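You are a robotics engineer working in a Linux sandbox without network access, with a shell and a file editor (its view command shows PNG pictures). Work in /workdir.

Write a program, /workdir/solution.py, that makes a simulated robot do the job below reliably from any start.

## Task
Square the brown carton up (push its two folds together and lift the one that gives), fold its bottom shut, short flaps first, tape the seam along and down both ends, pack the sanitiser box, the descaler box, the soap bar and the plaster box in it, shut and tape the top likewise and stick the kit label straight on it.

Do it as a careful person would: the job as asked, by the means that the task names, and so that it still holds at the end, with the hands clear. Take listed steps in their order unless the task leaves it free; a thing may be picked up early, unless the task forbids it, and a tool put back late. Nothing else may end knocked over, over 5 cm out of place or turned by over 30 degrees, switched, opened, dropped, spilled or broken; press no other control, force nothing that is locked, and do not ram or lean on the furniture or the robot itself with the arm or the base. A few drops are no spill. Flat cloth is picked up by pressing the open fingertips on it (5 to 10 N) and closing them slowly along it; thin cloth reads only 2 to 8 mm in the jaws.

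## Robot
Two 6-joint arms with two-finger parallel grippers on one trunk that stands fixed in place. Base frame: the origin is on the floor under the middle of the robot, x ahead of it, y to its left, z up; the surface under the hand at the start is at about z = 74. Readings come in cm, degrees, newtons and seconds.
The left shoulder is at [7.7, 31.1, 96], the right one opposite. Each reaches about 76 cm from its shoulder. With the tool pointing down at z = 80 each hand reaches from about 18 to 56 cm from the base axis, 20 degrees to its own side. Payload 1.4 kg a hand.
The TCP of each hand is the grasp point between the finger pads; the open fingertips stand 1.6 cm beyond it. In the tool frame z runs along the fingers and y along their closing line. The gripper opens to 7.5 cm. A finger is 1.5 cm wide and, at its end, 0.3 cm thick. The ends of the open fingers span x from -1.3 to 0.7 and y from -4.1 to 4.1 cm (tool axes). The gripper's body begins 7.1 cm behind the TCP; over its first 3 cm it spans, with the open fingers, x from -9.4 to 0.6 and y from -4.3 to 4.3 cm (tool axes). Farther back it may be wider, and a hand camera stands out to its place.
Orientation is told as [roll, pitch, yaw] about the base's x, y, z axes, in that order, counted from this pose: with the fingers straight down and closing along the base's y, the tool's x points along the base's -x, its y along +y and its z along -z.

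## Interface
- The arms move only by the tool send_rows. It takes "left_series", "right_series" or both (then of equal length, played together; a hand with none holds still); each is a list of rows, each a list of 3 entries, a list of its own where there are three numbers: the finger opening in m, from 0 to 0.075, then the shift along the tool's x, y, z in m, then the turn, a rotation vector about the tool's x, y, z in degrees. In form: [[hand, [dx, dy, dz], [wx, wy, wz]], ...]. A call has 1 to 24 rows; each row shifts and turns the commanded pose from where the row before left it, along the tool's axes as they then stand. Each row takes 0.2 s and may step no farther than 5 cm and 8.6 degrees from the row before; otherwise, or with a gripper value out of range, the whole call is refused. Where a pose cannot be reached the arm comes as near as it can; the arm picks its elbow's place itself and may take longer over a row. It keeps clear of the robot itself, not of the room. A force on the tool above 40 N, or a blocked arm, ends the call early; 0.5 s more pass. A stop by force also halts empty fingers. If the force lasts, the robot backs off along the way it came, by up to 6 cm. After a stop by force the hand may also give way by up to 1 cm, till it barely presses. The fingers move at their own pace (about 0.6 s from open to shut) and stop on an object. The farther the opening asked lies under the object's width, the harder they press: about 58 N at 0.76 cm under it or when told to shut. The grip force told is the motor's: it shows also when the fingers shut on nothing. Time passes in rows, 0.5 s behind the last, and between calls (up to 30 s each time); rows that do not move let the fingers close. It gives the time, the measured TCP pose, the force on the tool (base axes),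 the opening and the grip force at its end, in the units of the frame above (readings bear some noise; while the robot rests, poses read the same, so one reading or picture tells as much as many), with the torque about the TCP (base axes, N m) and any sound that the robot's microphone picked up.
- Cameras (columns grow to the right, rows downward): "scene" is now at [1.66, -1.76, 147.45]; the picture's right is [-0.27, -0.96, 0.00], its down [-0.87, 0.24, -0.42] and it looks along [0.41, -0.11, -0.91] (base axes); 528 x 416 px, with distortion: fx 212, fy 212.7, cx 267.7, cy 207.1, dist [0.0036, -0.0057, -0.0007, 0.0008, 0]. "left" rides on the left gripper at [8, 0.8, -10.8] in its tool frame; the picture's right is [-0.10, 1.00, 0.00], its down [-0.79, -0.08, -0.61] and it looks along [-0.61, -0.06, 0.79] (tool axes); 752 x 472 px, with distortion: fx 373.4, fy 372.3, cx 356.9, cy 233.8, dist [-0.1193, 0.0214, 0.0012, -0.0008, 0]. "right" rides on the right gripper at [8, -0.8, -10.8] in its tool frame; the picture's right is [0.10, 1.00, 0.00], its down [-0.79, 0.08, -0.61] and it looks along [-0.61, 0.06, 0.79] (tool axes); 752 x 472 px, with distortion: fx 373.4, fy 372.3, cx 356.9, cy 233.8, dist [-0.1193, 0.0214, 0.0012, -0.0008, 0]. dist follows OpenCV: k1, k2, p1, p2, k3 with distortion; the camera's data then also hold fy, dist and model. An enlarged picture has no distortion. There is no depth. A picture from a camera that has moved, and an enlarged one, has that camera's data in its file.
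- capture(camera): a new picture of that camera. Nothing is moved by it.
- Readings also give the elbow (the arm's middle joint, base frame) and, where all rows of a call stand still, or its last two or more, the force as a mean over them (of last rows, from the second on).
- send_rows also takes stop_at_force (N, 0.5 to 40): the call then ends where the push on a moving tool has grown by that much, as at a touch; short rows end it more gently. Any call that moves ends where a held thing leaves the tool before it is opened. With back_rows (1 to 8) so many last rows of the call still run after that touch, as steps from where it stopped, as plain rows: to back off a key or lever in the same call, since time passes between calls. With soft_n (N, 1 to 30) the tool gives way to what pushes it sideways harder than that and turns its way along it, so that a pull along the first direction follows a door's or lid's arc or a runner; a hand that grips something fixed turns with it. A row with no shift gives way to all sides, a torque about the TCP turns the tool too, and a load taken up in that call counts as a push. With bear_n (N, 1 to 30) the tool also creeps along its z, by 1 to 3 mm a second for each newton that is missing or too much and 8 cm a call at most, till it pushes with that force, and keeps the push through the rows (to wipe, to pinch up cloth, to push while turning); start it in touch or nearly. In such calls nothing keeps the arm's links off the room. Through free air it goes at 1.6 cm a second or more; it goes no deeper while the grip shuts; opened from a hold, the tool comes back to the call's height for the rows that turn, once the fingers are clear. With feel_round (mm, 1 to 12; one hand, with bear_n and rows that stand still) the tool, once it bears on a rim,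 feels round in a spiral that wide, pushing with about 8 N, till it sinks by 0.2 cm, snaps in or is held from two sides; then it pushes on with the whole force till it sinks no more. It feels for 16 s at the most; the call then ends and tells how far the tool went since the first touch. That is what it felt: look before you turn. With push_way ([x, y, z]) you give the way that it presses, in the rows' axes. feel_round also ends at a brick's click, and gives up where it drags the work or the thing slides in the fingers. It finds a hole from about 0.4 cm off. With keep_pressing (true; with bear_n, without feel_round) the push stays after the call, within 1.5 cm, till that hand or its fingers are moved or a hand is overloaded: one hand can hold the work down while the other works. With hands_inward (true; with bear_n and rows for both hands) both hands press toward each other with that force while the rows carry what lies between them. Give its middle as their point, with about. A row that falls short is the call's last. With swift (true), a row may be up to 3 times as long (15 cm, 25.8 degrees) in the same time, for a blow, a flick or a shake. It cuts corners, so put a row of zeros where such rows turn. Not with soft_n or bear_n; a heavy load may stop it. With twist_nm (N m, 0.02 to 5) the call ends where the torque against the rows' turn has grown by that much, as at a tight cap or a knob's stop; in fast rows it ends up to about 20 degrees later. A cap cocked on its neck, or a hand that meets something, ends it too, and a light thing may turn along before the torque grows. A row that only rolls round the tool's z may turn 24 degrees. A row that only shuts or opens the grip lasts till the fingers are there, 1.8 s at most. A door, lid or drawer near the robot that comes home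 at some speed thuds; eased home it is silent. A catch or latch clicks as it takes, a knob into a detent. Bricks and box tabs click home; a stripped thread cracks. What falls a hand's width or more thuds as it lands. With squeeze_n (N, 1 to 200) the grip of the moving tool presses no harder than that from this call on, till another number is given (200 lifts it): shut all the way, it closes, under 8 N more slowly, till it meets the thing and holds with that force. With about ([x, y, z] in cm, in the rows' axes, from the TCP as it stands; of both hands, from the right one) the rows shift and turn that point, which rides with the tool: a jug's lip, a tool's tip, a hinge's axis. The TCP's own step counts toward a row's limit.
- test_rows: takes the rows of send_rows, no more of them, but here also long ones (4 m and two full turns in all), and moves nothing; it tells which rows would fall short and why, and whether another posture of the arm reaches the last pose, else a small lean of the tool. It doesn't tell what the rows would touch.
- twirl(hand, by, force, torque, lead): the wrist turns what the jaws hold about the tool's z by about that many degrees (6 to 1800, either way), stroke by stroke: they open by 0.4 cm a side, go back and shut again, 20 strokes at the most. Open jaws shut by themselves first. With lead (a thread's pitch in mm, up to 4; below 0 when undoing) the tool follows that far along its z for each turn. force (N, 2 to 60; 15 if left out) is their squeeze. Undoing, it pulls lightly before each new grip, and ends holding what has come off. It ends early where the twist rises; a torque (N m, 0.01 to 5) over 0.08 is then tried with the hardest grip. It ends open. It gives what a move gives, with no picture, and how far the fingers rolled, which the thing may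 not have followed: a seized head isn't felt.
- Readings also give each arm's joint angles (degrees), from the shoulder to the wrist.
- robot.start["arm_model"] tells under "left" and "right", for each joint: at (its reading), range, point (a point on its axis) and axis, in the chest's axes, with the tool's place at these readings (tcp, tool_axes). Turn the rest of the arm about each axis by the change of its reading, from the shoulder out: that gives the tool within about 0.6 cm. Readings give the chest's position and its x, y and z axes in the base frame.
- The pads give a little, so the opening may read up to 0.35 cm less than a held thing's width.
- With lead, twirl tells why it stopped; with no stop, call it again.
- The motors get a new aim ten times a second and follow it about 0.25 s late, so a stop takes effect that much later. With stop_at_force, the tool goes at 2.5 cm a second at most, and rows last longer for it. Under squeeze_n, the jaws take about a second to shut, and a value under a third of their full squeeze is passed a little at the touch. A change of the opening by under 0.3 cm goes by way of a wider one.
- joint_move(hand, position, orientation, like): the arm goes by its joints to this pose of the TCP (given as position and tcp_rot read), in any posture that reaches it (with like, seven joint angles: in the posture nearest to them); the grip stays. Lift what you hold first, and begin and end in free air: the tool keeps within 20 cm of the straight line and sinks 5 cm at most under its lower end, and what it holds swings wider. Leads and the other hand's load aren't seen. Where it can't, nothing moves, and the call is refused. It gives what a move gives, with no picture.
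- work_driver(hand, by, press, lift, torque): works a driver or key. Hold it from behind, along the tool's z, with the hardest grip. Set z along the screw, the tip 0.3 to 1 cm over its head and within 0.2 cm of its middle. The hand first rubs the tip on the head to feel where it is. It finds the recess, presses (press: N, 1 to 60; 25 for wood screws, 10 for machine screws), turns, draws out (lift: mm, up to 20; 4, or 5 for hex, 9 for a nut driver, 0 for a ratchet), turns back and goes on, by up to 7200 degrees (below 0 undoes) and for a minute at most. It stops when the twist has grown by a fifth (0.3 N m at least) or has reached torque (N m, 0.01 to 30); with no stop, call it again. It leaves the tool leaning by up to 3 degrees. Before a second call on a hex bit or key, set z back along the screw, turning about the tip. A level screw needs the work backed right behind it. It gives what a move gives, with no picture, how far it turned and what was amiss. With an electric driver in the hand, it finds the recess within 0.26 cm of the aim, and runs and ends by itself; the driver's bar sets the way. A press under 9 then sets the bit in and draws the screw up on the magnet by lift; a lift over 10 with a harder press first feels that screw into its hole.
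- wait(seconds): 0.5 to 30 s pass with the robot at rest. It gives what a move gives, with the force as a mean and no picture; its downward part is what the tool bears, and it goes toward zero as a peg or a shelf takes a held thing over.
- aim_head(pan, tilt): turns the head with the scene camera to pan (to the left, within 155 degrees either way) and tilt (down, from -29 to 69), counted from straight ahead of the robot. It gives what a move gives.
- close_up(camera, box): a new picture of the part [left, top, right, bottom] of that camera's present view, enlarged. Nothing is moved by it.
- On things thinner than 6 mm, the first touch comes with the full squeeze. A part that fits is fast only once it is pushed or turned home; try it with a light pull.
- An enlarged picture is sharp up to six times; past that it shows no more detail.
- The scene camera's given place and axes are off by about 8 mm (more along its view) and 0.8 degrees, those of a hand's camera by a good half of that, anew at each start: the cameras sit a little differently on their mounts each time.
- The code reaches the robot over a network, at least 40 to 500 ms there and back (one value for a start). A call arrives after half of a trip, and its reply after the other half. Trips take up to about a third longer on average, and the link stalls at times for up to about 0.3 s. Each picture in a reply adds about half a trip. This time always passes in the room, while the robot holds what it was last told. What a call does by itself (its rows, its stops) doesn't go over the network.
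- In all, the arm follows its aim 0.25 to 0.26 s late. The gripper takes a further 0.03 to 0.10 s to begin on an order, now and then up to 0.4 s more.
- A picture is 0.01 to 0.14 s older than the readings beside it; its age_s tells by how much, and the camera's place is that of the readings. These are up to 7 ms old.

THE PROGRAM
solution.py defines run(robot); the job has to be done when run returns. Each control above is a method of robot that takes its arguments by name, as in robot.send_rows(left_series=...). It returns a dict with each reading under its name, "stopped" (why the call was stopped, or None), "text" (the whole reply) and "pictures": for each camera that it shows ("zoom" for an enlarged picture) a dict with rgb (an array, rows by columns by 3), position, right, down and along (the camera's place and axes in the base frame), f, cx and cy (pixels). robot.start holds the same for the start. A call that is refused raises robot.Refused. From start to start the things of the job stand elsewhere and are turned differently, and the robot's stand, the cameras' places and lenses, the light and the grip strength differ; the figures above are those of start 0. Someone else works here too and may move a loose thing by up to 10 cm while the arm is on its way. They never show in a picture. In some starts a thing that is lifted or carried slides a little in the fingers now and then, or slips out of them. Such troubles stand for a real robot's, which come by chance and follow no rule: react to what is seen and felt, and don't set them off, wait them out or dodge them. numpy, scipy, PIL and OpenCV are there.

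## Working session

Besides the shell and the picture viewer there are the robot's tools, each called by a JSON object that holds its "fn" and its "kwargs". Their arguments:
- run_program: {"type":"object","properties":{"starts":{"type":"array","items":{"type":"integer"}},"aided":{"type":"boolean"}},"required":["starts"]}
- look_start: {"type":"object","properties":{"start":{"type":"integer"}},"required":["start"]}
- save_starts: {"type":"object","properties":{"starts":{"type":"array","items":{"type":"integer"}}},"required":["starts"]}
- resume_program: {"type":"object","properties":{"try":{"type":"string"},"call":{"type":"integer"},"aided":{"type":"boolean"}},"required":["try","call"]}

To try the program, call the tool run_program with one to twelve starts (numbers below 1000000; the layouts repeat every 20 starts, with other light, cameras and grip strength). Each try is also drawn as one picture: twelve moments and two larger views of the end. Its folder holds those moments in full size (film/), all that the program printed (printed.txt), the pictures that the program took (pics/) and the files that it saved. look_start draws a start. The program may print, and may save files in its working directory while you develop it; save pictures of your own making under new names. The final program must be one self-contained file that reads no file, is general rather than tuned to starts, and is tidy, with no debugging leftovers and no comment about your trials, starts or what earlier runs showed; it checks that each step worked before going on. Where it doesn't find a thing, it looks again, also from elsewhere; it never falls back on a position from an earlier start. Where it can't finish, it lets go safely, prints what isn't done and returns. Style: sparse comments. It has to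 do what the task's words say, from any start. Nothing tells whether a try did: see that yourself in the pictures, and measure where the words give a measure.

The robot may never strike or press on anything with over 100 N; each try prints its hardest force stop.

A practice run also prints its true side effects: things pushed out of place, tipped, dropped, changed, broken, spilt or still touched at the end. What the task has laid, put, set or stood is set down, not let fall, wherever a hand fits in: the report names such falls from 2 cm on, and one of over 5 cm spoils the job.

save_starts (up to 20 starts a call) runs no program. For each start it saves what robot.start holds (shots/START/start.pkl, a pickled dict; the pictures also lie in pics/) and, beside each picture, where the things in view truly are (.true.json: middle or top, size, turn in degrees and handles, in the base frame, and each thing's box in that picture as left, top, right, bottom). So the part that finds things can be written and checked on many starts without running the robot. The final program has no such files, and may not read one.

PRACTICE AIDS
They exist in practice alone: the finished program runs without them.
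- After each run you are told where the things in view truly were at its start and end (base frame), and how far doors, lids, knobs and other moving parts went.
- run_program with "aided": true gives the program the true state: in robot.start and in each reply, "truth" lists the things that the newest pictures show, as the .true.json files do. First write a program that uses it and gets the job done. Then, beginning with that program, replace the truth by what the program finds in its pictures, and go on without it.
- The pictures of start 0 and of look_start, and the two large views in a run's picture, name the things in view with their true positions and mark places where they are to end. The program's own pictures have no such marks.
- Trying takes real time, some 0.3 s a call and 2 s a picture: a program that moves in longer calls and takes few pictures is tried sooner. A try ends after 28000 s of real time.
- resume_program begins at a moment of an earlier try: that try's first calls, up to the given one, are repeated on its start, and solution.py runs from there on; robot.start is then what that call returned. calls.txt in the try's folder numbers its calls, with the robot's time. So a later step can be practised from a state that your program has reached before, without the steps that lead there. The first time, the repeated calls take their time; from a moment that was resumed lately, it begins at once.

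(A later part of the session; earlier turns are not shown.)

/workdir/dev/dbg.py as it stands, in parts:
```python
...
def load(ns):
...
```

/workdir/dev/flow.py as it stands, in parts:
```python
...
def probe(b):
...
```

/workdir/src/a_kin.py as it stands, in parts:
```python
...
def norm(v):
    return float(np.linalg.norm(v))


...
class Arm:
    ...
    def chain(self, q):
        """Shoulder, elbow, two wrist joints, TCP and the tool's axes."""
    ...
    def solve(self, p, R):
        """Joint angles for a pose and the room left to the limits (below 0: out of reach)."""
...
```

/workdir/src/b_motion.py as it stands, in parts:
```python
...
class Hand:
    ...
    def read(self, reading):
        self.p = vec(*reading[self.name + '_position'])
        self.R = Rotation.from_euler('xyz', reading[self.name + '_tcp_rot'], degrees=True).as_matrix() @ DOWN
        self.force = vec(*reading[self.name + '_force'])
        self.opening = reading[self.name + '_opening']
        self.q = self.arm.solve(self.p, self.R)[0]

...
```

```bash
cd /workdir && ls && cat src/a_kin.py && cat src/b_motion.py
```

```text
dev
pics
runs
shots
solution.py
src
start0
tools
view
from collections import namedtuple

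import cv2
import numpy as np
from scipy import ndimage, optimize
from scipy.spatial.transform import Rotation

LEFT, RIGHT = HANDS = ('left', 'right')
X, Y, Z = np.eye(3)
ZERO = np.zeros(3)
DOWN = np.diag([-1.0, 1.0, -1.0])


class Trouble(Exception):
    """A step did not work."""


def vec(*values):
    return np.array(values, float)


def unit(v):
    return np.asarray(v, float) / np.linalg.norm(v)


def norm(v):
    return float(np.linalg.norm(v))


def wrap(angle, period=360.0):
    return (angle + period / 2) % period - period / 2


def sin(angle):
    return np.sin(np.radians(angle))


def cos(angle):
    return np.cos(np.radians(angle))


def bearing(v):
    return float(np.degrees(np.arctan2(v[1], v[0])))


def rot(rotvec):
    return cv2.Rodrigues(np.radians(np.asarray(rotvec, float)))[0]


def rotvec(R):
    return Rotation.from_matrix(R).as_rotvec(degrees=True)


def Rx(angle):
    return rot(angle * X)


def Ry(angle):
    return rot(angle * Y)


def Rz(angle):
    return rot(angle * Z)


def frame(z, x):
    z = unit(z)
    x = unit(x - z * np.dot(x, z))
    return np.column_stack([x, np.cross(z, x), z])


# ---------------------------------------------------------------- arms

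class Arm:
    """Kinematics and compliance of one arm (cm, degrees, newtons)."""

    LOW = vec(-148, -88, 2, -88, 2, -118)
    HIGH = vec(173, 118, 175, 88, 178, 118)
    UPPER, FORE, LINK, BEND = 26.4, 25.23, 7.4, 13.76
    TIP = vec(4.45, 0, 16.63)
    STIFFNESS = np.radians(vec(8000, 8000, 8000, 1000, 1000, 1000))
    FRICTION = vec(0.28, 0.48, 0.65, 0.77, 0.75, 0.76)
    LOAD_FRICTION = vec(0, 0.43, 0.2, 0.62, 0.85, 0) / 30
    MOST_LEAD = 9.6

    def __init__(self, name):
        self.side = 1 if name == RIGHT else -1
        self.base = vec(6, -30 * self.side, 96)

    def chain(self, q):
        """Shoulder, elbow, two wrist joints, TCP and the tool's axes."""
        out = vec(cos(q[0]), self.side * sin(q[0]), 0)
        points = [self.base + 2 * out]
        pitch = q[1] + q[2] + q[3]
        for length, angle in (self.UPPER, q[1]), (self.FORE, q[1] + q[2] - self.BEND), (self.LINK, pitch):
            points.append(points[-1] + length * (out * sin(angle) + Z * cos(angle)))
        R = Rz(self.side * q[0]) @ Ry(pitch - 180) @ Rx(self.side * (90 - q[4])) @ Rz(-self.side * q[5]) @ DOWN
        return points + [points[-1] + R @ self.TIP], R

    def pose(self, q):
        points, R = self.chain(q)
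        return points[-1], R

    def solve(self, p, R):
        """Joint angles for a pose and the room left to the limits (below 0: out of reach)."""
        wrist = p - R @ self.TIP - self.base
        azimuth = bearing(wrist)
        M = Rz(-azimuth) @ R @ DOWN
        pitch = (np.degrees(np.arctan2(M[0, 2], M[2, 2])) + 240) % 360 - 60
        lean = -np.degrees(np.arcsin(np.clip(M[1, 2], -1, 1)))
        roll = np.degrees(np.arctan2(M[1, 0], M[1, 1]))
        r = np.hypot(*wrist[:2]) - 2 - self.LINK * sin(pitch)
        h = wrist[2] - self.LINK * cos(pitch)
        span = np.hypot(r, h)
        a, b = self.UPPER, self.FORE
        elbow = np.degrees(np.arccos(np.clip((span ** 2 - a * a - b * b) / (2 * a * b), -1, 1)))
        shoulder = np.degrees(np.arctan2(r, h) - np.arctan2(b * sin(elbow), a + b * cos(elbow)))
        elbow += self.BEND
        q = vec(self.side * azimuth, shoulder, elbow, pitch - shoulder - elbow, 90 - self.side * lean, -self.side * roll)
        return q, min((q - self.LOW).min(), (self.HIGH - q).min(), 4 * (a + b - span - 0.5))

    def jacobian(self, q):
        (_, *points), R = self.chain(q)
        out = vec(cos(q[0]), self.side * sin(q[0]), 0)
        across = np.cross(Z, out)
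        pitch = q[1] + q[2] + q[3]
        lean = self.side * (out * cos(pitch) - Z * sin(pitch))
        axes = [self.side * Z, across, across, across, lean, self.side * R[:, 2]]
        pivots = [self.base, self.base + 2 * out, points[0], points[1], points[2], points[2]]
        return np.array([np.r_[np.cross(a, points[-1] - o), a] for a, o in zip(axes, pivots)]).T

    def deflection(self, q, load):
        """How far the joints' aims must lead for the tool to exert this force and torque."""
        return self.jacobian(q).T @ load / self.STIFFNESS

    def friction(self, q):
        return self.FRICTION + self.LOAD_FRICTION * abs(self.jacobian(q)[2])

    def load(self, q, deflection):
        return np.linalg.lstsq(self.jacobian(q).T, deflection * self.STIFFNESS, rcond=1e-4)[0]


Way = namedtuple('Way', 'p R force torque grip', defaults=(None, ZERO, ZERO, None))


class Hand:
    """What one hand was last told: the pose it should have and the command that leads it there."""

    def __init__(self, name, reading):
        self.name = name
        self.arm = Arm(name)
        self.grip = float(np.clip(reading[name + '_opening'], 0, 7.5))
        self.read(reading)
        self.rest()

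    def read(self, reading):
        self.p = vec(*reading[self.name + '_position'])
        self.R = Rotation.from_euler('xyz', reading[self.name + '_tcp_rot'], degrees=True).as_matrix() @ DOWN
        self.force = vec(*reading[self.name + '_force'])
        self.opening = reading[self.name + '_opening']
        self.q = self.arm.solve(self.p, self.R)[0]

    def rest(self):
        self.goal = Way(self.p, self.R)
        self.command = (self.p, self.R)
        self.lead = np.zeros(6)

    def complete(self, way, before):
        return Way(np.asarray(way.p, float), before.R if way.R is None else way.R, np.asarray(way.force, float),
                   np.asarray(way.torque, float), self.grip if way.grip is None else way.grip)

    def commands(self, ways):
        """Commanded poses for these ways, with the joints' give and friction allowed for."""
        arm, lead, out = self.arm, self.lead, []
        last = arm.solve(self.goal.p, self.goal.R)[0]
        for way in ways:
            q, room = arm.solve(way.p, way.R)
            if room < (-2 if way is ways[-1] else -20):
                raise Trouble(f'the {self.name} hand cannot reach {way.p.round()}')
            friction = arm.friction(q)
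            lead = np.clip(lead + 3 * (q - last), np.minimum(lead, -friction), np.maximum(lead, friction))
            give = lead + arm.deflection(q, np.r_[way.force, way.torque])
            aim = q + give * min(1, arm.MOST_LEAD / (norm(arm.pose(q + give)[0] - way.p) + 1e-6))
            aim = np.clip(aim, arm.LOW + 0.5, arm.HIGH - 0.5)
            aim[2] = max(aim[2], arm.BEND + 8)
            out.append((way, arm.pose(aim), lead))
            last = q
        return out


def between(a, b, t):
    return Way(a.p + t * (b.p - a.p), a.R @ rot(t * rotvec(a.R.T @ b.R)), a.force + t * (b.force - a.force),
               a.torque + t * (b.torque - a.torque), b.grip)


class Body:
    """The robot with both hands."""

    def __init__(self, robot):
        self.robot = robot
        self.hands = {name: Hand(name, robot.start) for name in HANDS}
        self.left, self.right = self.hands[LEFT], self.hands[RIGHT]
        self.reply = robot.start

    def call(self, control, **arguments):
        self.reply = getattr(self.robot, control)(**arguments)
        for hand in self.hands.values():
            if hand.name + '_position' in self.reply:
                hand.read(self.reply)
        return self.reply

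    def move(self, step=3.0, hold=0, **tracks):
        """Leads the hands named through their ways, in step with each other. False if a stop ended it."""
        options = {key: tracks.pop(key) for key in list(tracks) if key not in HANDS}
        tracks = {name: [ways] if isinstance(ways, Way) else list(ways) for name, ways in tracks.items()}
        dense = {name: [] for name in tracks}
        last = {name: self.hands[name].goal for name in tracks}
        for i in range(max(map(len, tracks.values()))):
            goal = {name: self.hands[name].complete(ways[min(i, len(ways) - 1)], last[name])
                    for name, ways in tracks.items()}
            count = 1 + int(max(max(norm(goal[n].p - last[n].p), norm(rotvec(last[n].R.T @ goal[n].R)) / 2,
                                    norm(goal[n].force - last[n].force) / 2) for n in tracks) / step)
            for name in tracks:
                dense[name] += [between(last[name], goal[name], (k + 1) / count) for k in range(count)]
                self.hands[name].grip = goal[name].grip
            last = goal
        return self.play({name: self.hands[name].commands(ways + ways[-1:] * hold) for name, ways in dense.items()},
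                         **options)

    def play(self, plans, **options):
        rows = {name: [] for name in plans}
        pose = {name: self.hands[name].command for name in plans}
        for entries in zip(*plans.values()):
            steps = {name: (entry[1][0] - pose[name][0], rotvec(pose[name][1].T @ entry[1][1]))
                     for name, entry in zip(plans, entries)}
            parts = 1 + int(max(max(norm(shift) / 4.9, norm(turn) / 8.4) for shift, turn in steps.values()))
            for name, (way, _, lead) in zip(plans, entries):
                shift, turn = steps[name][0] / parts, steps[name][1] / parts
                for _ in range(parts):
                    p, R = pose[name]
                    pose[name] = (p + shift, R @ rot(turn))
                    rows[name].append(([way.grip / 100, (R.T @ shift / 100).tolist(), turn.tolist()],
                                       way, pose[name], lead))
        for first in range(0, len(rows[next(iter(plans))]), 24):
            batch = {name: entries[first:first + 24] for name, entries in rows.items()}
            reply = self.call('send_rows', **{name + '_series': [e[0] for e in entries]
                                              for name, entries in batch.items()}, **options)
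            for name, entries in batch.items():
                hand = self.hands[name]
                _, hand.goal, hand.command, hand.lead = entries[-1]
            if reply['stopped']:
                for name in batch:
                    self.hands[name].rest()
                return False
        return True

    def settle(self, *names, within=0.2, tries=2):
        """In free air: takes out what friction has left between the hands and their goals."""
        for _ in range(tries):
            off = [hand for hand in map(self.hands.get, names) if norm(hand.p - hand.goal.p) > within]
            if not off:
                break
            for hand in off:
                error = hand.arm.solve(hand.goal.p, hand.goal.R)[0] - hand.q
                hand.lead = np.clip(hand.lead + error, -2.5, 2.5)
            self.move(hold=1, **{hand.name: hand.goal._replace(grip=None) for hand in off})

    def set_grip(self, name, opening, **options):
        return self.move(hold=3, **{name: self.hands[name].goal._replace(grip=opening)}, **options)
```

```bash
cd /workdir && cat dev/dbg.py && cat dev/flow.py && cat tools/go.sh tools/last.sh tools/dry.py
```

```text
# development only: logging wrapper round the program's classes
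import json, glob, pickle, os, numpy as np
np.set_printoptions(precision=2,suppress=True,linewidth=190)
def load(ns):
    for f in sorted(glob.glob('/workdir/src/*.py')): exec(compile(open(f).read(),f,'exec'),ns)
    Body,rotvec=ns['Body'],ns['rotvec']
    log=open('log.txt','w'); rec=open('rec.jsonl','w')
    def P(*a): print(*a,file=log,flush=True)
    play=Body.play
    def play2(s,plans,**o):
        ok=play(s,plans,**o); r=s.reply
        for n,pl in plans.items():
            h=s.hands[n]; w=pl[-1][0]
            print(json.dumps({'h':n,'q':h.q.tolist(),'goal':h.arm.solve(w.p,w.R)[0].tolist(),'cmd':h.arm.solve(*pl[-1][1])[0].tolist(),'F':w.force.tolist(),'ok':ok}),file=rec,flush=True)
            if ns.get('VERBOSE',True) or not ok: P(n[0].upper(),r['clock'],w.p.round(1),'err',(h.p-w.p).round(1),rotvec(h.R@w.R.T).round(),'F',h.force.round(),'o',h.opening,(r['stopped'] or '')[:260],[l for l in r['text'].split('\n') if 'sound' in l or 'heard' in l] or '')
        return ok
    Body.play=play2
    def zoom(s,P_,w,cam='scene'):
        p=s.robot.start['pictures'].get(cam) if cam=='scene' and not hasattr(s,'view') else None
        p=p or getattr(s,'view',None) if cam=='scene' else s.robot.capture(camera=cam)['pictures'][cam]
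        if p is None: p=s.view=s.robot.capture(camera=cam)['pictures'][cam]
        d=np.array(P_)-p['position']; z=d@p['along']
        u,v=p['cx']+p['f']*(d@p['right'])/z, p['cy']+p['f']*(d@p['down'])/z
        H,W=p['rgb'].shape[:2]; hh=w*H/W
        u=min(max(u,w),W-w); v=min(max(v,hh),H-hh)
        return s.call('close_up',camera=cam,box=[int(u-w),int(v-hh),int(u+w),int(v+hh)])
    def truth(s,show=True):
        T={t['name'].replace('brown carton','').strip() or 'C':t for t in s.reply.get('truth') or []}
        c=T.get('C')
        if show: P('   T',c and (c['centre'],c['yaw'],c['tilt']),' '.join(''.join(w[0] for w in n.split())+'=%.0f'%t['now'] for n,t in T.items() if 'now' in t))
        return T
    states={}
    call=Body.call
    def call2(s,c,**k):
        r=call(s,c,**k); s.clock=r.get('clock',getattr(s,'clock',0)); s.full=r if 'clock' in r else getattr(s,'full',r); return r
    Body.call=call2
    def mark(s,name,**extra):
        key=(s.clock,tuple(s.left.p),tuple(s.right.p))
        states[key]=({n:(tuple(h.goal),h.command,h.lead,h.grip) for n,h in s.hands.items()},extra)
        pickle.dump(states,open('states.pkl','wb')); pickle.dump({k:v for k,v in s.full.items() if k!='pictures'}|{'pictures':s.robot.start['pictures']},open(name+'.pkl','wb')); P('MARK',name,s.clock)
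    init=Body.__init__
    def init2(s,robot):
        init(s,robot); r=robot.start; s.extra={}
        if r['clock']>0:
            for f in sorted(glob.glob('/workdir/runs/*/states.pkl'),key=os.path.getmtime,reverse=True):
                for key,(st,extra) in pickle.load(open(f,'rb')).items():
                    if abs(key[0]-r['clock'])<3 and np.allclose(key[1]+key[2],r['left_position']+r['right_position'],atol=.4):
                        for n,(g,c,l,gr) in st.items():
                            h=s.hands[n]; h.goal,h.command,h.lead,h.grip=ns['Way'](*g),c,l,gr
                        s.extra=extra; P('resumed',f); return
            P('NO STATE FOUND')
    Body.__init__=init2; Body.mark=mark
    ns['tip']=ns.get('tip') or (lambda p,R,F=np.zeros(3),g=None,off=np.zeros(3): ns['Way'](np.array(p,float)-R@(1.4*ns['Z']+off),R,np.array(F,float),np.cross(R@(1.4*ns['Z']+off),F),g))
    Body.zoom=zoom; Body.truth=truth; ns['P']=P
def pose(T,th=None):
    "tube centre and axes [S,A,U] fitted to the parts in view"
    L={'front bottom flap':(0,-5.05,-7.17),'back bottom flap':(0,-5.05,7.17),'left bottom flap':(-10.17,-4.7,0),'right bottom flap':(10.17,-4.7,0)}
    L.update({k.replace('bottom','top'):(v[0],-v[1],v[2]) for k,v in list(L.items())})
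    a=[v for k,v in L.items() if k in T]; w=[T[k]['pivot'] for k in L if k in T]
    for k,v in {'C':(0,0,-7.17),'back wall':(0,0,7.17),'left wall':(-10.17,0,0),'right wall':(10.17,0,0)}.items():
        if k in T: a.append(v); w.append(T[k]['centre'])
    a,w=np.array(a,float),np.array(w,float)
    from scipy.spatial.transform import Rotation
    R=Rotation.align_vectors(w-w.mean(0),a-a.mean(0))[0].as_matrix()
    return w.mean(0)-R@a.mean(0),R
TABLE=74.0
class Place:
    def __init__(s,origin,yaw): s.o=vec(origin[0],origin[1],TABLE); s.yaw=yaw; s.R=Rz(yaw); s.u,s.v=s.R[:,0],s.R[:,1]
    def __call__(s,a,b,z=0): return s.o+a*s.u+b*s.v+z*Z
def lean(toward,angle,x): return frame(unit(toward)*sin(angle)-Z*cos(angle),x)
def see_flat(b):
    c=b.truth()['C']; return Place(vec(*c['centre'])-10*Rz(c['yaw'])@X,c['yaw'])
def see_box(b):
    c,R=dbg.pose(b.truth()); yaw=wrap(bearing(R[:,0]),180); P('   box',c.round(1),round(yaw),'tilt',round(np.degrees(np.arccos(abs(R[2,1]))))); return Place(c,yaw)

def crack(b):
    at=see_flat(b); S,A=at.u,at.v
    RL=Rz(-45)@Ry(-30)@DOWN
    RR=lambda l: lean(A,l,-S)
    d=unit(at(17,1)-at(22,-12))
    H=lambda f: tip(at(17,1,1.2),RL,-11*Z-f*d)
    b.move(left=[tip(at(-5,0,18),RL,g=0),tip(at(17,1,4),RL)],right=[tip(at(24,-8,18),Rz(-45)@Ry(-15)@DOWN,g=0),tip(at(22,-13.7,3),RR(0),g=0)],hold=2)
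    b.settle(LEFT,RIGHT)
    b.move(left=tip(at(17,1,1),RL),right=tip(at(22,-13.7,0),RR(0),(0,0,-1)),step=1)
    b.move(left=[H(0),H(3)],step=.7)
    b.move(right=[tip(at(22,-12.3),RR(0),-Z),tip(at(22,-12.2),RR(0),3*d-Z)],step=.5)
    b.move(right=[tip(at(22,-11.9,0),RR(38),5*d)],step=1)
    fs=lambda a: np.interp(a,[0,35,65,80],[5,3,2,2])
    ft=lambda a: np.interp(a,[0,13,80],[0,3.5,7])
    b.move(right=[tip(at(22,-5-6.8*cos(a),.3+6.8*sin(a)),RR(38),fs(a)*(d*cos(a)-Z*sin(a))+ft(a)*(d*sin(a)+Z*cos(a))) for a in (6,13,20,28,36,44)],step=.7)
    b.call('wait',seconds=3); b.truth()
    b.move(right=tip(at(22,-12.5,3.6),RR(38)),step=1)
    b.move(left=[tip(at(17,1,1),RL),tip(at(10,0,8),RL)],right=tip(at(25,-14,8),RR(25)),step=2)

def square(b):
    at=see_flat(b); S,A=at.u,at.v
    dl=Rz(-20)@A
    RP=lean(dl,50,Rz(90)@dl)
    Rr=lambda l: lean(-S,l,-A)
    a0=-4
    P2=lambda th,r=14: at(20+r*cos(th),a0,.35+r*sin(th))
    b.move(left=[tip(at(12,-14,8),RP),tip(at(17,-13.5,2.2),RP)],right=[tip(at(35.5,-8,9),Rr(10)),tip(at(35.5,a0,4),Rr(20))]); b.settle(LEFT,RIGHT)
    b.move(left=[tip(at(17.3,-10.2,1),RP),tip(at(17.3,-10.2,.3),RP,-2*Z)],right=tip(at(35.5,a0,.1),Rr(20)),step=1)
    Pn=lambda F: tip(at(17.3,-10.2,.3),RP,-12*Z+F)
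    b.move(left=Pn(ZERO),step=1)
    e=unit(at(17.3,-9)-at(34,a0))
    b.move(left=Pn(-3*e),right=tip(at(34,a0,.1),Rr(20),5*e),step=.5)
    def W(th,k=1):
        t=e*sin(th)+Z*cos(th); r=e*cos(th)-Z*sin(th)
        F=np.interp(th,[0,45,90],[5,4,1])*r+np.interp(th,[0,25,135],[1,3,4])*t
        p=P2(th)+.4*S*np.interp(th,[0,60],[0,1])-Z*np.interp(th,[0,15,90],[.5,1,1.5]) if th<95 else P2(th,12.5)+.6*(S*sin(th)-Z*cos(th))
        return tip(p,Rr(np.interp(th,[0,60,100],[20,10,20])),k*F)
    b.move(right=[W(th) for th in (10,25,45,65,85,100,115,128,137)],step=.8); b.truth()
    b.call('wait',seconds=5)
    b.move(right=[W(th,0) for th in (128,115,100,85,75)],step=.8)
    b.move(left=[tip(at(17.3,-10.2,.6),RP),tip(at(16,-15,4),RP)],step=1)
    b.move(left=tip(at(12,-16,14),lean(Rz(-45)@A,45,Rz(45)@A)),right=Way(vec(38,-36,98),DOWN))

def stand(b):
    T=b.truth(); R0=Rz(T['C']['yaw']); c=vec(*T['C']['centre'])+7.17*Z
    ang=-T['back bottom flap']['now']
    out=-Y*cos(ang)+Z*sin(ang); al=-X; beta=-50
    z=-out*cos(beta)+al*sin(beta); y=-np.cross(out,al); Rg=np.column_stack([np.cross(y,z),y,z])
    pg=vec(0,-5.05,7.17)+4.6*out+2*al
    G=lambda c,R,back=0,g=None: Way(c+R@(pg-back*z),R@Rg,grip=g)
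    b.move(left=G(c,R0,8,4)); b.move(left=G(c,R0),step=1.5,hold=2); b.settle(LEFT)
    b.set_grip(LEFT,0)
    c1=vec(42,-20,86.3); R1=Rz(-20)@Rx(-90); w=rotvec(R1@R0.T)
    ways=[]
    for t in np.linspace(0,1,9):
        R=rot(t*w)@R0; p=c+(c1-c)*t; p[2]=74+abs(R[2])@vec(10.4,12.2,7.4)+2.5
        ways.append(G(p,R))
    b.move(left=ways,hold=2,step=2)
    b.move(left=G(c1-.7*Z,R1),step=.7,hold=2)
    b.set_grip(LEFT,3); b.move(left=G(c1,R1,8),step=1.5)

def short_flaps(b,rim=16.9):
    global VERBOSE
    at=see_box(b); e,n=at.u,at.v
    RL=lean(Rz(-30)@e,32,-(Rz(-30)@e)); RR=lean(e,12,-n)
    def W(side,R,ph,f=0,r=5.3,gap=.5):
        inn=-side*e; nrm=inn*cos(ph)-Z*sin(ph)
        return tip(at(side*10.17,0,rim)+r*(inn*sin(ph)+Z*cos(ph))-gap*nrm,R,f*nrm,0)
    b.move(left=[Way(at(-13,8,30),RL),W(-1,RL,0,r=10,gap=4),W(-1,RL,0,gap=3.5)],right=[Way(at(8,-4,30),RR),W(1,RR,0,r=10,gap=2.5),W(1,RR,0,gap=2.5)],step=2); b.settle(LEFT,RIGHT)
    VERBOSE=True
    for ph in (0,20,45,70,90,110,130):
        f=np.interp(ph,[0,20,130],[0,3,7])
        b.move(left=W(-1,RL,ph,f),right=W(1,RR,ph,f),step=.7); b.truth()
        if ph in (0,70,130): b.zoom(at(0,0,17),75)
    b.call('wait',seconds=4); b.truth()
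    b.move(left=[W(-1,RL,ph) for ph in(110,90,70,45)],right=[W(1,RR,ph) for ph in (110,90,70,45)],step=1)
    b.move(left=Way(at(-14,8,30)),right=Way(at(8,-8,30))); see_box(b); b.zoom(at(0,0,17),75)

def clear(b,**ways):
    rows={}
    for n,w in ways.items():
        p,R=b.hands[n].command
        rows[n+'_series']=[[0,(R.T@(w.p-p)/100).tolist(),rotvec(R.T@w.R).tolist()]]
    t=b.robot.test_rows(**rows)
    t=t['text'] if isinstance(t,dict) else str(t)
    return t
def probe(b):
    import pickle
    rng=np.random.default_rng(0); out=[]
    b.move(left=Way(vec(36,22,98),Rz(-20)@DOWN,grip=0),right=Way(vec(36,-32,98),Rz(20)@DOWN,grip=0),hold=2)
    aL,aR=b.left.arm,b.right.arm
    while len(out)<900:
        c=vec(rng.uniform(32,50),rng.uniform(-22,-4),rng.uniform(80,100))
        d=vec(rng.uniform(-9,9),rng.uniform(0,11),rng.uniform(-5,5))*rng.uniform(.3,1.2)
        W=[]
        for arm,p,az in (aL,c+d,-60),(aR,c-d,50):
            to=Rz(az+rng.uniform(-50,50))@X
            R=lean(to,rng.uniform(0,60),-to)@Rz(rng.uniform(-100,100))
            W.append(Way(p,R))
        if min(aL.solve(*W[0][:2])[1],aR.solve(*W[1][:2])[1])<8: continue
        out.append((tuple(W[0][:2]),tuple(W[1][:2]),clear(b,left=W[0],right=W[1])))
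    pickle.dump(out,open('probe.pkl','wb'))
    for o in out[:5]: P(o[2])
#!/bin/bash
# go.sh "stages": write solution.py for these stages
sed "s/@STAGES@/$1/" /workdir/dev/runner.py > /workdir/solution.py
#!/bin/bash
# last.sh cols width pattern : print the log and make a sheet of the newest run
d=$(ls -d /workdir/runs/*|sort -V|tail -1); echo $d; cat $d/log.txt | sed -E "s/ (${HIDE:-xx})=-?[0-9]+//g; s/ +$//" | cut -c1-${W:-150} | tail -n ${N:-60}
python3 /workdir/tools/sheet.py a ${1:-4} ${2:-400} $(ls $d/pics/*.png | tail -n +${S:-4} | grep -E "${3:-.}")
grep MARK $d/log.txt | while read a n t; do echo "$n call $(awk -v t=$t '$2<=t+0.06 && $4!="close_up" && $4!="capture"{n=$1}END{print n}' $d/calls.txt)"; done
import sys,pickle,runpy,os,json,numpy as np
sys.path.insert(0,'/workdir/dev')
from kin import *
class Mock:
    Refused=RuntimeError
    def __init__(s,st):
        s.start=st; s.r=dict(st); s.c={h:(V(*st[h+'_position']),ori(*st[h+'_tcp_rot'])) for h in('left','right')}
    def send_rows(s,left_series=None,right_series=None,**kw):
        s.r=dict(s.r)
        for h,rows in(('left',left_series),('right',right_series)):
            if not rows: continue
            p,R=s.c[h]
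            for g,d,w in rows:
                assert np.linalg.norm(d)<=.05 and np.linalg.norm(w)<=8.6 and 0<=g<=.075,(g,d,w)
                p=p+R@np.array(d)*100; R=R@rotv(w)
            s.c[h]=(p,R); s.r[h+'_position']=p.tolist(); s.r[h+'_tcp_rot']=rpy(R).tolist(); s.r[h+'_opening']=g*100
        s.r['stopped']=None
        return s.r
    def __getattr__(s,n): return lambda **k: s.r
a=sys.argv[1]
st=pickle.load(open(f'/workdir/shots/{a}/start.pkl' if a.isdigit() else a,'rb'))
if a.isdigit(): st['truth']=json.load(open(f'/workdir/shots/{a}/pics/000_scene.true.json'))['things']
for t in st['truth']:
    if a.isdigit() and 'back bottom' in t['name']: t['now']=-22
os.makedirs('/tmp/dry',exist_ok=True); os.chdir('/tmp/dry')
runpy.run_path('/workdir/solution.py')['run'](Mock(st)); print('dry ok')
```

```bash
cd /workdir; cat dev/runner.py; python3 -c "
import pickle,collections
o=pickle.load(open('runs/050_start2/probe.pkl','rb'))
c=collections.Counter(x[2][:110] for x in o)
for k,v in c.most_common(8): print(v,k)
print([x[2] for x in o if 'other arm' in x[2]][:3])
"
```

```text
import sys,os
sys.path.insert(0,'/workdir/dev')
import dbg; dbg.load(globals())
exec(open('/workdir/dev/flow.py').read())
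STAGES='@STAGES@'.split()
def run(robot):
    global VERBOSE
    b=Body(robot)
    for name in STAGES:
        VERBOSE=False; P('==',name); globals()[name](b); b.mark(name,**b.extra)
10 f
10 g
2 o
2 e
1 x
1 a
1 u
1 c
[]
```

View /workdir/start0/pics/000_scene.png

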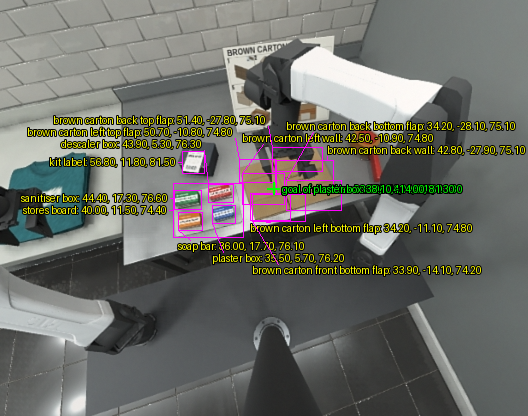

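```bash
cd /workdir && ls -la runs/050_start2 && head -c 900 runs/050_start2/calls.txt; cat runs/050_start2/log.txt | cut -c1-400
```

```text
total 3876
drwxr-xr-x  4 agent agent    4096 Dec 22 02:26 .
drwxr-xr-x 55 agent agent    4096 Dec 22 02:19 ..
-rw-r--r--  1 agent agent   18692 Jan  1  1970 calls.txt
drwxr-xr-x  2 agent agent    4096 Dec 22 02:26 film
-rw-r--r--  1 agent agent 1117621 Jan  1  1970 film.png
-rw-r--r--  1 agent agent     134 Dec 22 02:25 log.txt
drwxr-xr-x  2 agent agent    4096 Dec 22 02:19 pics
-rw-r--r--  1 agent agent       0 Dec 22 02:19 printed.txt
-rw-r--r--  1 agent agent 2794904 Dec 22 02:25 probe.pkl
-rw-r--r--  1 agent agent     827 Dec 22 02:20 rec.jsonl
-rw-r--r--  1 agent agent     302 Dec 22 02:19 solution.py
-rw-r--r--  1 agent agent    1312 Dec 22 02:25 states.pkl
1 2.9 s send_rows
2 2.9 s test_rows
3 3.0 s test_rows
4 3.1 s test_rows
5 3.1 s test_rows
6 3.2 s test_rows
7 3.2 s test_rows
8 3.3 s test_rows
9 3.4 s test_rows
10 3.4 s test_rows
11 3.5 s test_rows
12 3.5 s test_rows
13 3.6 s test_rows
14 3.6 s test_rows
15 3.7 s test_rows
16 3.8 s test_rows
17 3.8 s test_rows
18 3.9 s test_rows
19 3.9 s test_rows
20 4.0 s test_rows
21 4.1 s test_rows
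22 4.1 s test_rows
23 4.2 s test_rows
24 4.2 s test_rows
25 4.3 s test_rows
26 4.3 s test_rows
27 4.4 s test_rows
28 4.5 s test_rows
29 4.5 s test_rows
30 4.6 s test_rows
31 4.7 s test_rows
32 4.7 s test_rows
33 4.8 s test_rows
34 4.8 s test_rows
35 4.9 s test_rows
36 4.9 s test_rows
37 5.0 s test_rows
38 5.1 s test_rows
39 5.1 s test_rows
40 5.2 s test_rows
41 5.2 s test_rows
42 5.3 s test_rows
43 5.3 s test_rows
44 5.4 s test_rows
45 5.5 s test_rows
46 5.5 s test_rows
47 5.6 s test_rows
48 5.6 s test_ro== probe
every row is in reach
every row is in reach
every row is in reach
every row is in reach
every row is in reach
MARK probe 2.9
```

```bash
cd /workdir && sed -i "s/open('probe.pkl','wb')/open('limiter.pkl','wb')/; s/len(out)<900/len(out)<800/" dev/flow.py && tools/go.sh probe && cat solution.py | tail -5
```

```text
def run(robot):
    global VERBOSE
    b=Body(robot)
    for name in STAGES:
        VERBOSE=False; P('==',name); globals()[name](b); b.mark(name,**b.extra)
```

{"fn": "run_program", "kwargs": {"starts": [2], "aided": true}}

```text
start 2: the program ran to its end; ended at 51 s after 801 calls; force stops 0; side effects: none; picture: runs/051_start2/film.png
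truly, at the start (base frame, cm): brown carton middle [46.9, -7.4, 74.2], turned -81.0 degrees; sanitiser box middle [36.3, 16.4, 76.6], turned 75.0 degrees; brown carton inside top [42.5, -8.2, 81.3], turned -81.0 degrees; descaler box middle [38.9, 28.1, 76.3], turned 80.0 degrees; soap bar middle [44.5, 14.5, 76.1], turned 75.0 degrees; plaster box middle [47.1, 26.3, 76.2], turned 80.0 degrees; kit label middle [57.5, 16.2, 81.5], turned -77.0 degrees; brown carton left bottom flap middle [38.2, -5.8, 74.8], turned to 0.0 degrees (shut 90.0, open 0.0); brown carton front bottom flap middle [38.4, -8.9, 74.2], turned to 0.0 degrees (shut 90.0, open 0.0); brown carton left wall middle [46.4, -4.5, 74.8], turned to 2.0 degrees (shut 90.0, open 0.0); brown carton back bottom flap middle [40.7, -22.7, 75.1], turned to 0.0 degrees (shut 90.0, open 0.0); brown carton back wall middle [49.2, -21.2, 75.1], turned to 178.0 degrees (shut 90.0, open 0.0); brown carton left top flap middle [54.5, -3.1, 74.8], turned to 0.0 degrees (shut 90.0, open 0.0); stores board middle [41.7, 21.3, 74.4], turned 77.0 degrees; brown carton front top flap middle [55.4, -6.0, 74.2], turned to 0.0 degrees (shut 90.0, open 0.0); brown carton back top flap middle [57.7, -19.8, 75.1], turned to 0.0 degrees (shut 90.0, open 0.0)
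truly, at the end (base frame, cm): brown carton middle [46.9, -7.4, 74.2], turned -81.0 degrees; sanitiser box middle [36.3, 16.4, 76.6], turned 75.0 degrees; brown carton inside top [42.5, -8.2, 81.3], turned -81.0 degrees; descaler box middle [38.9, 28.1, 76.3], turned 80.0 degrees; soap bar middle [44.5, 14.5, 76.1], turned 75.0 degrees; plaster box middle [47.1, 26.3, 76.2], turned 80.0 degrees; kit label middle [57.5, 16.2, 81.5], turned -77.0 degrees; stores board middle [41.7, 21.3, 74.4], turned 77.0 degrees; brown carton back bottom flap middle [40.7, -22.7, 75.1], turned to 0.0 degrees (shut 90.0, open 0.0); red tape gun middle [47.4, -44.4, 76.9], turned 8.0 degrees; brown carton back wall middle [49.2, -21.2, 75.1], turned to 178.0 degrees (shut 90.0, open 0.0); label feeder middle [61.2, 17.0, 77.7], turned -77.0 degrees; brown carton front bottom flap middle [38.4, -8.9, 74.2], turned to 0.0 degrees (shut 90.0, open 0.0); brown carton back top flap middle [57.7, -19.8, 75.1], turned to 0.0 degrees (shut 90.0, open 0.0); brown carton left bottom flap middle [38.2, -5.8, 74.8], turned to 0.0 degrees (shut 90.0, open 0.0); brown carton left wall middle [46.4, -4.5, 74.8], turned to 2.0 degrees (shut 90.0, open 0.0)
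truly, parts that move: brown carton left bottom flap turns from 90 (shut) to 0 (open) degrees: 0 at the start, 0 to 0 on the way, 0 at the end; brown carton front bottom flap turns from 90 (shut) to 0 (open) degrees: 0 at the start, 0 to 0 on the way, 0 at the end; brown carton left wall turns from 90 (shut) to 0 (open) degrees: 2 at the start, 2 to 2 on the way, 2 at the end; brown carton back bottom flap turns from 90 (shut) to 0 (open) degrees: 0 at the start, 0 to 0 on the way, 0 at the end; brown carton back wall turns from 90 (shut) to 0 (open) degrees: 178 at the start, 178 to 178 on the way, 178 at the end; brown carton left top flap turns from 90 (shut) to 0 (open) degrees: 0 at the start, 0 to 0 on the way, 0 at the end; brown carton front top flap turns from 90 (shut) to 0 (open) degrees: 0 at the start, 0 to 0 on the way, 0 at the end; brown carton back top flap turns from 90 (shut) to 0 (open) degrees: 0 at the start, 0 to 0 on the way, 0 at the end
```

```bash
cd /workdir && python3 -c "
import pickle,collections,re
o=pickle.load(open('runs/051_start2/limiter.pkl','rb'))
c=collections.Counter(re.sub(r'[0-9.]+','#',x[2])[:300] for x in o)
for k,v in c.most_common(8): print(v,k)
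print([x[2] for x in o if 'other arm' in x[2]][:3])
"
```

```text
674 every row is in reach
87 left hand would fall short: row # (row #: the arm would meet the other arm; short by # cm and # degrees; another posture of the arm reaches the last pose)
right hand would fall short: row # (row #: the arm would meet the other arm; short by # cm and # degrees; another posture of the arm reaches the 
27 left hand would fall short: row # (row #: the arm would meet the other arm; short by # cm and # degrees; another posture of the arm reaches the last pose)
9 right hand would fall short: row # (row #: the arm would meet the other arm; short by # cm and # degrees; another posture of the arm reaches the last pose)
1 left hand would fall short: row # (row #: the arm would meet the robot's body; short by # cm and # degrees; no clear posture reaches the last pose from here; it does with the tool turned by [-#, -#, -#] degrees about the base axes)
1 right hand would fall short: row # (row #: the arm would meet the robot's body; short by # cm and # degrees; no clear posture reaches the last pose from here; it does with the tool turned by [-#, #, #] degrees about the base axes)
1 left hand would fall short: row # (row #: the arm would meet the robot's body; short by # cm and # degrees; no clear posture reaches the last pose from here; it does with the tool turned by [-#, #, -#] degrees about the base axes)
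['left hand would fall short: row 1 (row 1: the arm would meet the other arm; short by 2.9 cm and 14.0 degrees; another posture of the arm reaches the last pose)\nright hand would fall short: row 1 (row 1: the arm would meet the other arm; short by 3.8 cm and 5.0 degrees; another posture of the arm reaches the last pose)', 'left hand would fall short: row 1 (row 1: the arm would meet the other arm; short by 4.7 cm and 9.0 degrees; another posture of the arm reaches the last pose)\nright hand would fall short: row 1 (row 1: the arm would meet the other arm; short by 1.9 cm and 6.0 degrees; another posture of the arm reaches the last pose)', 'left hand would fall short: row 1 (row 1: the arm would meet the other arm; short by 3.5 cm and 6.0 degrees; another posture of the arm reaches the last pose)']
```

```bash
cd /workdir && cat > tools/fitlim.py <<'E'
import pickle,re,numpy as np,glob
for f in sorted(glob.glob('/workdir/src/*.py')): exec(open(f).read())
o=[x for x in pickle.load(open('runs/051_start2/limiter.pkl','rb')) if 'body' not in x[2]]
y=np.array(['other arm' in x[2] for x in o])
A={n:Arm(n) for n in HANDS}
def pts(n,p,R):
    q=A[n].solve(p,R)[0]; P,_=A[n].chain(q); return np.array(P),R
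D=[[pts(LEFT,*x[0]),pts(RIGHT,*x[1])] for x in o]
PL=np.array([d[0][0] for d in D]);PR=np.array([d[1][0] for d in D]);RL=np.array([d[0][1] for d in D]);RR=np.array([d[1][1] for d in D])
def spheres(P,R,th,s):
    C=[];r=[]
    for t in (.25,.5,.75,1): C.append(P[:,1]+t*(P[:,2]-P[:,1])); r.append(th[0])
    C.append((P[:,2]+P[:,3])/2); r.append(th[1]); C.append(P[:,3]); r.append(th[1])
    for k in range(2,len(th),3):
        C.append(P[:,4]+R@vec(th[k],0,th[k+1])); r.append(th[k+2])
    return np.stack(C,1),np.array(r)
def clear(th):
    a,ra=spheres(PL,RL,th,1); b,rb=spheres(PR,RR,th,-1)
    d=np.linalg.norm(a[:,:,None]-b[:,None],axis=3)-ra[:,None]-rb[None]
    return d.reshape(len(d),-1)
th0=vec(5,5, 0,-1,1.5, -2,-4,3, -4.5,-9,5, 8,-10.8,3, 2,-9,4)
def loss(th):
    d=clear(th); m=-np.log(np.exp(-d*2).sum(1))/2
    return np.logaddexp(0,np.where(y,m,-m)*1.5).sum()+.03*((th-th0)**2).sum()
r=optimize.minimize(loss,th0,method='L-BFGS-B'); th=r.x
np.set_printoptions(precision=1,suppress=True); print(r.fun,th[:2],th[2:].reshape(-1,3))
m=clear(th).min(1); print('err',((m<0)!=y).sum(),'of',y.sum(), np.sort(m[y])[-8:], np.sort(m[~y])[:8])
E
python3 tools/fitlim.py
```

```text
132.9226273852689 [2.4 6. ] [[  2.2   2.   -0.2]
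 [ -4.1  -2.4  -0.2]
 [ -8.7  -7.5   0.6]
 [ 10.3 -11.   -0.3]
 [  0.7 -11.9   0.9]]
err 38 of 123 [1.  1.3 1.4 1.4 1.6 2.3 2.6 3.4] [-8.1 -6.3 -5.2 -4.1 -3.9 -3.5 -3.4 -3. ]
```

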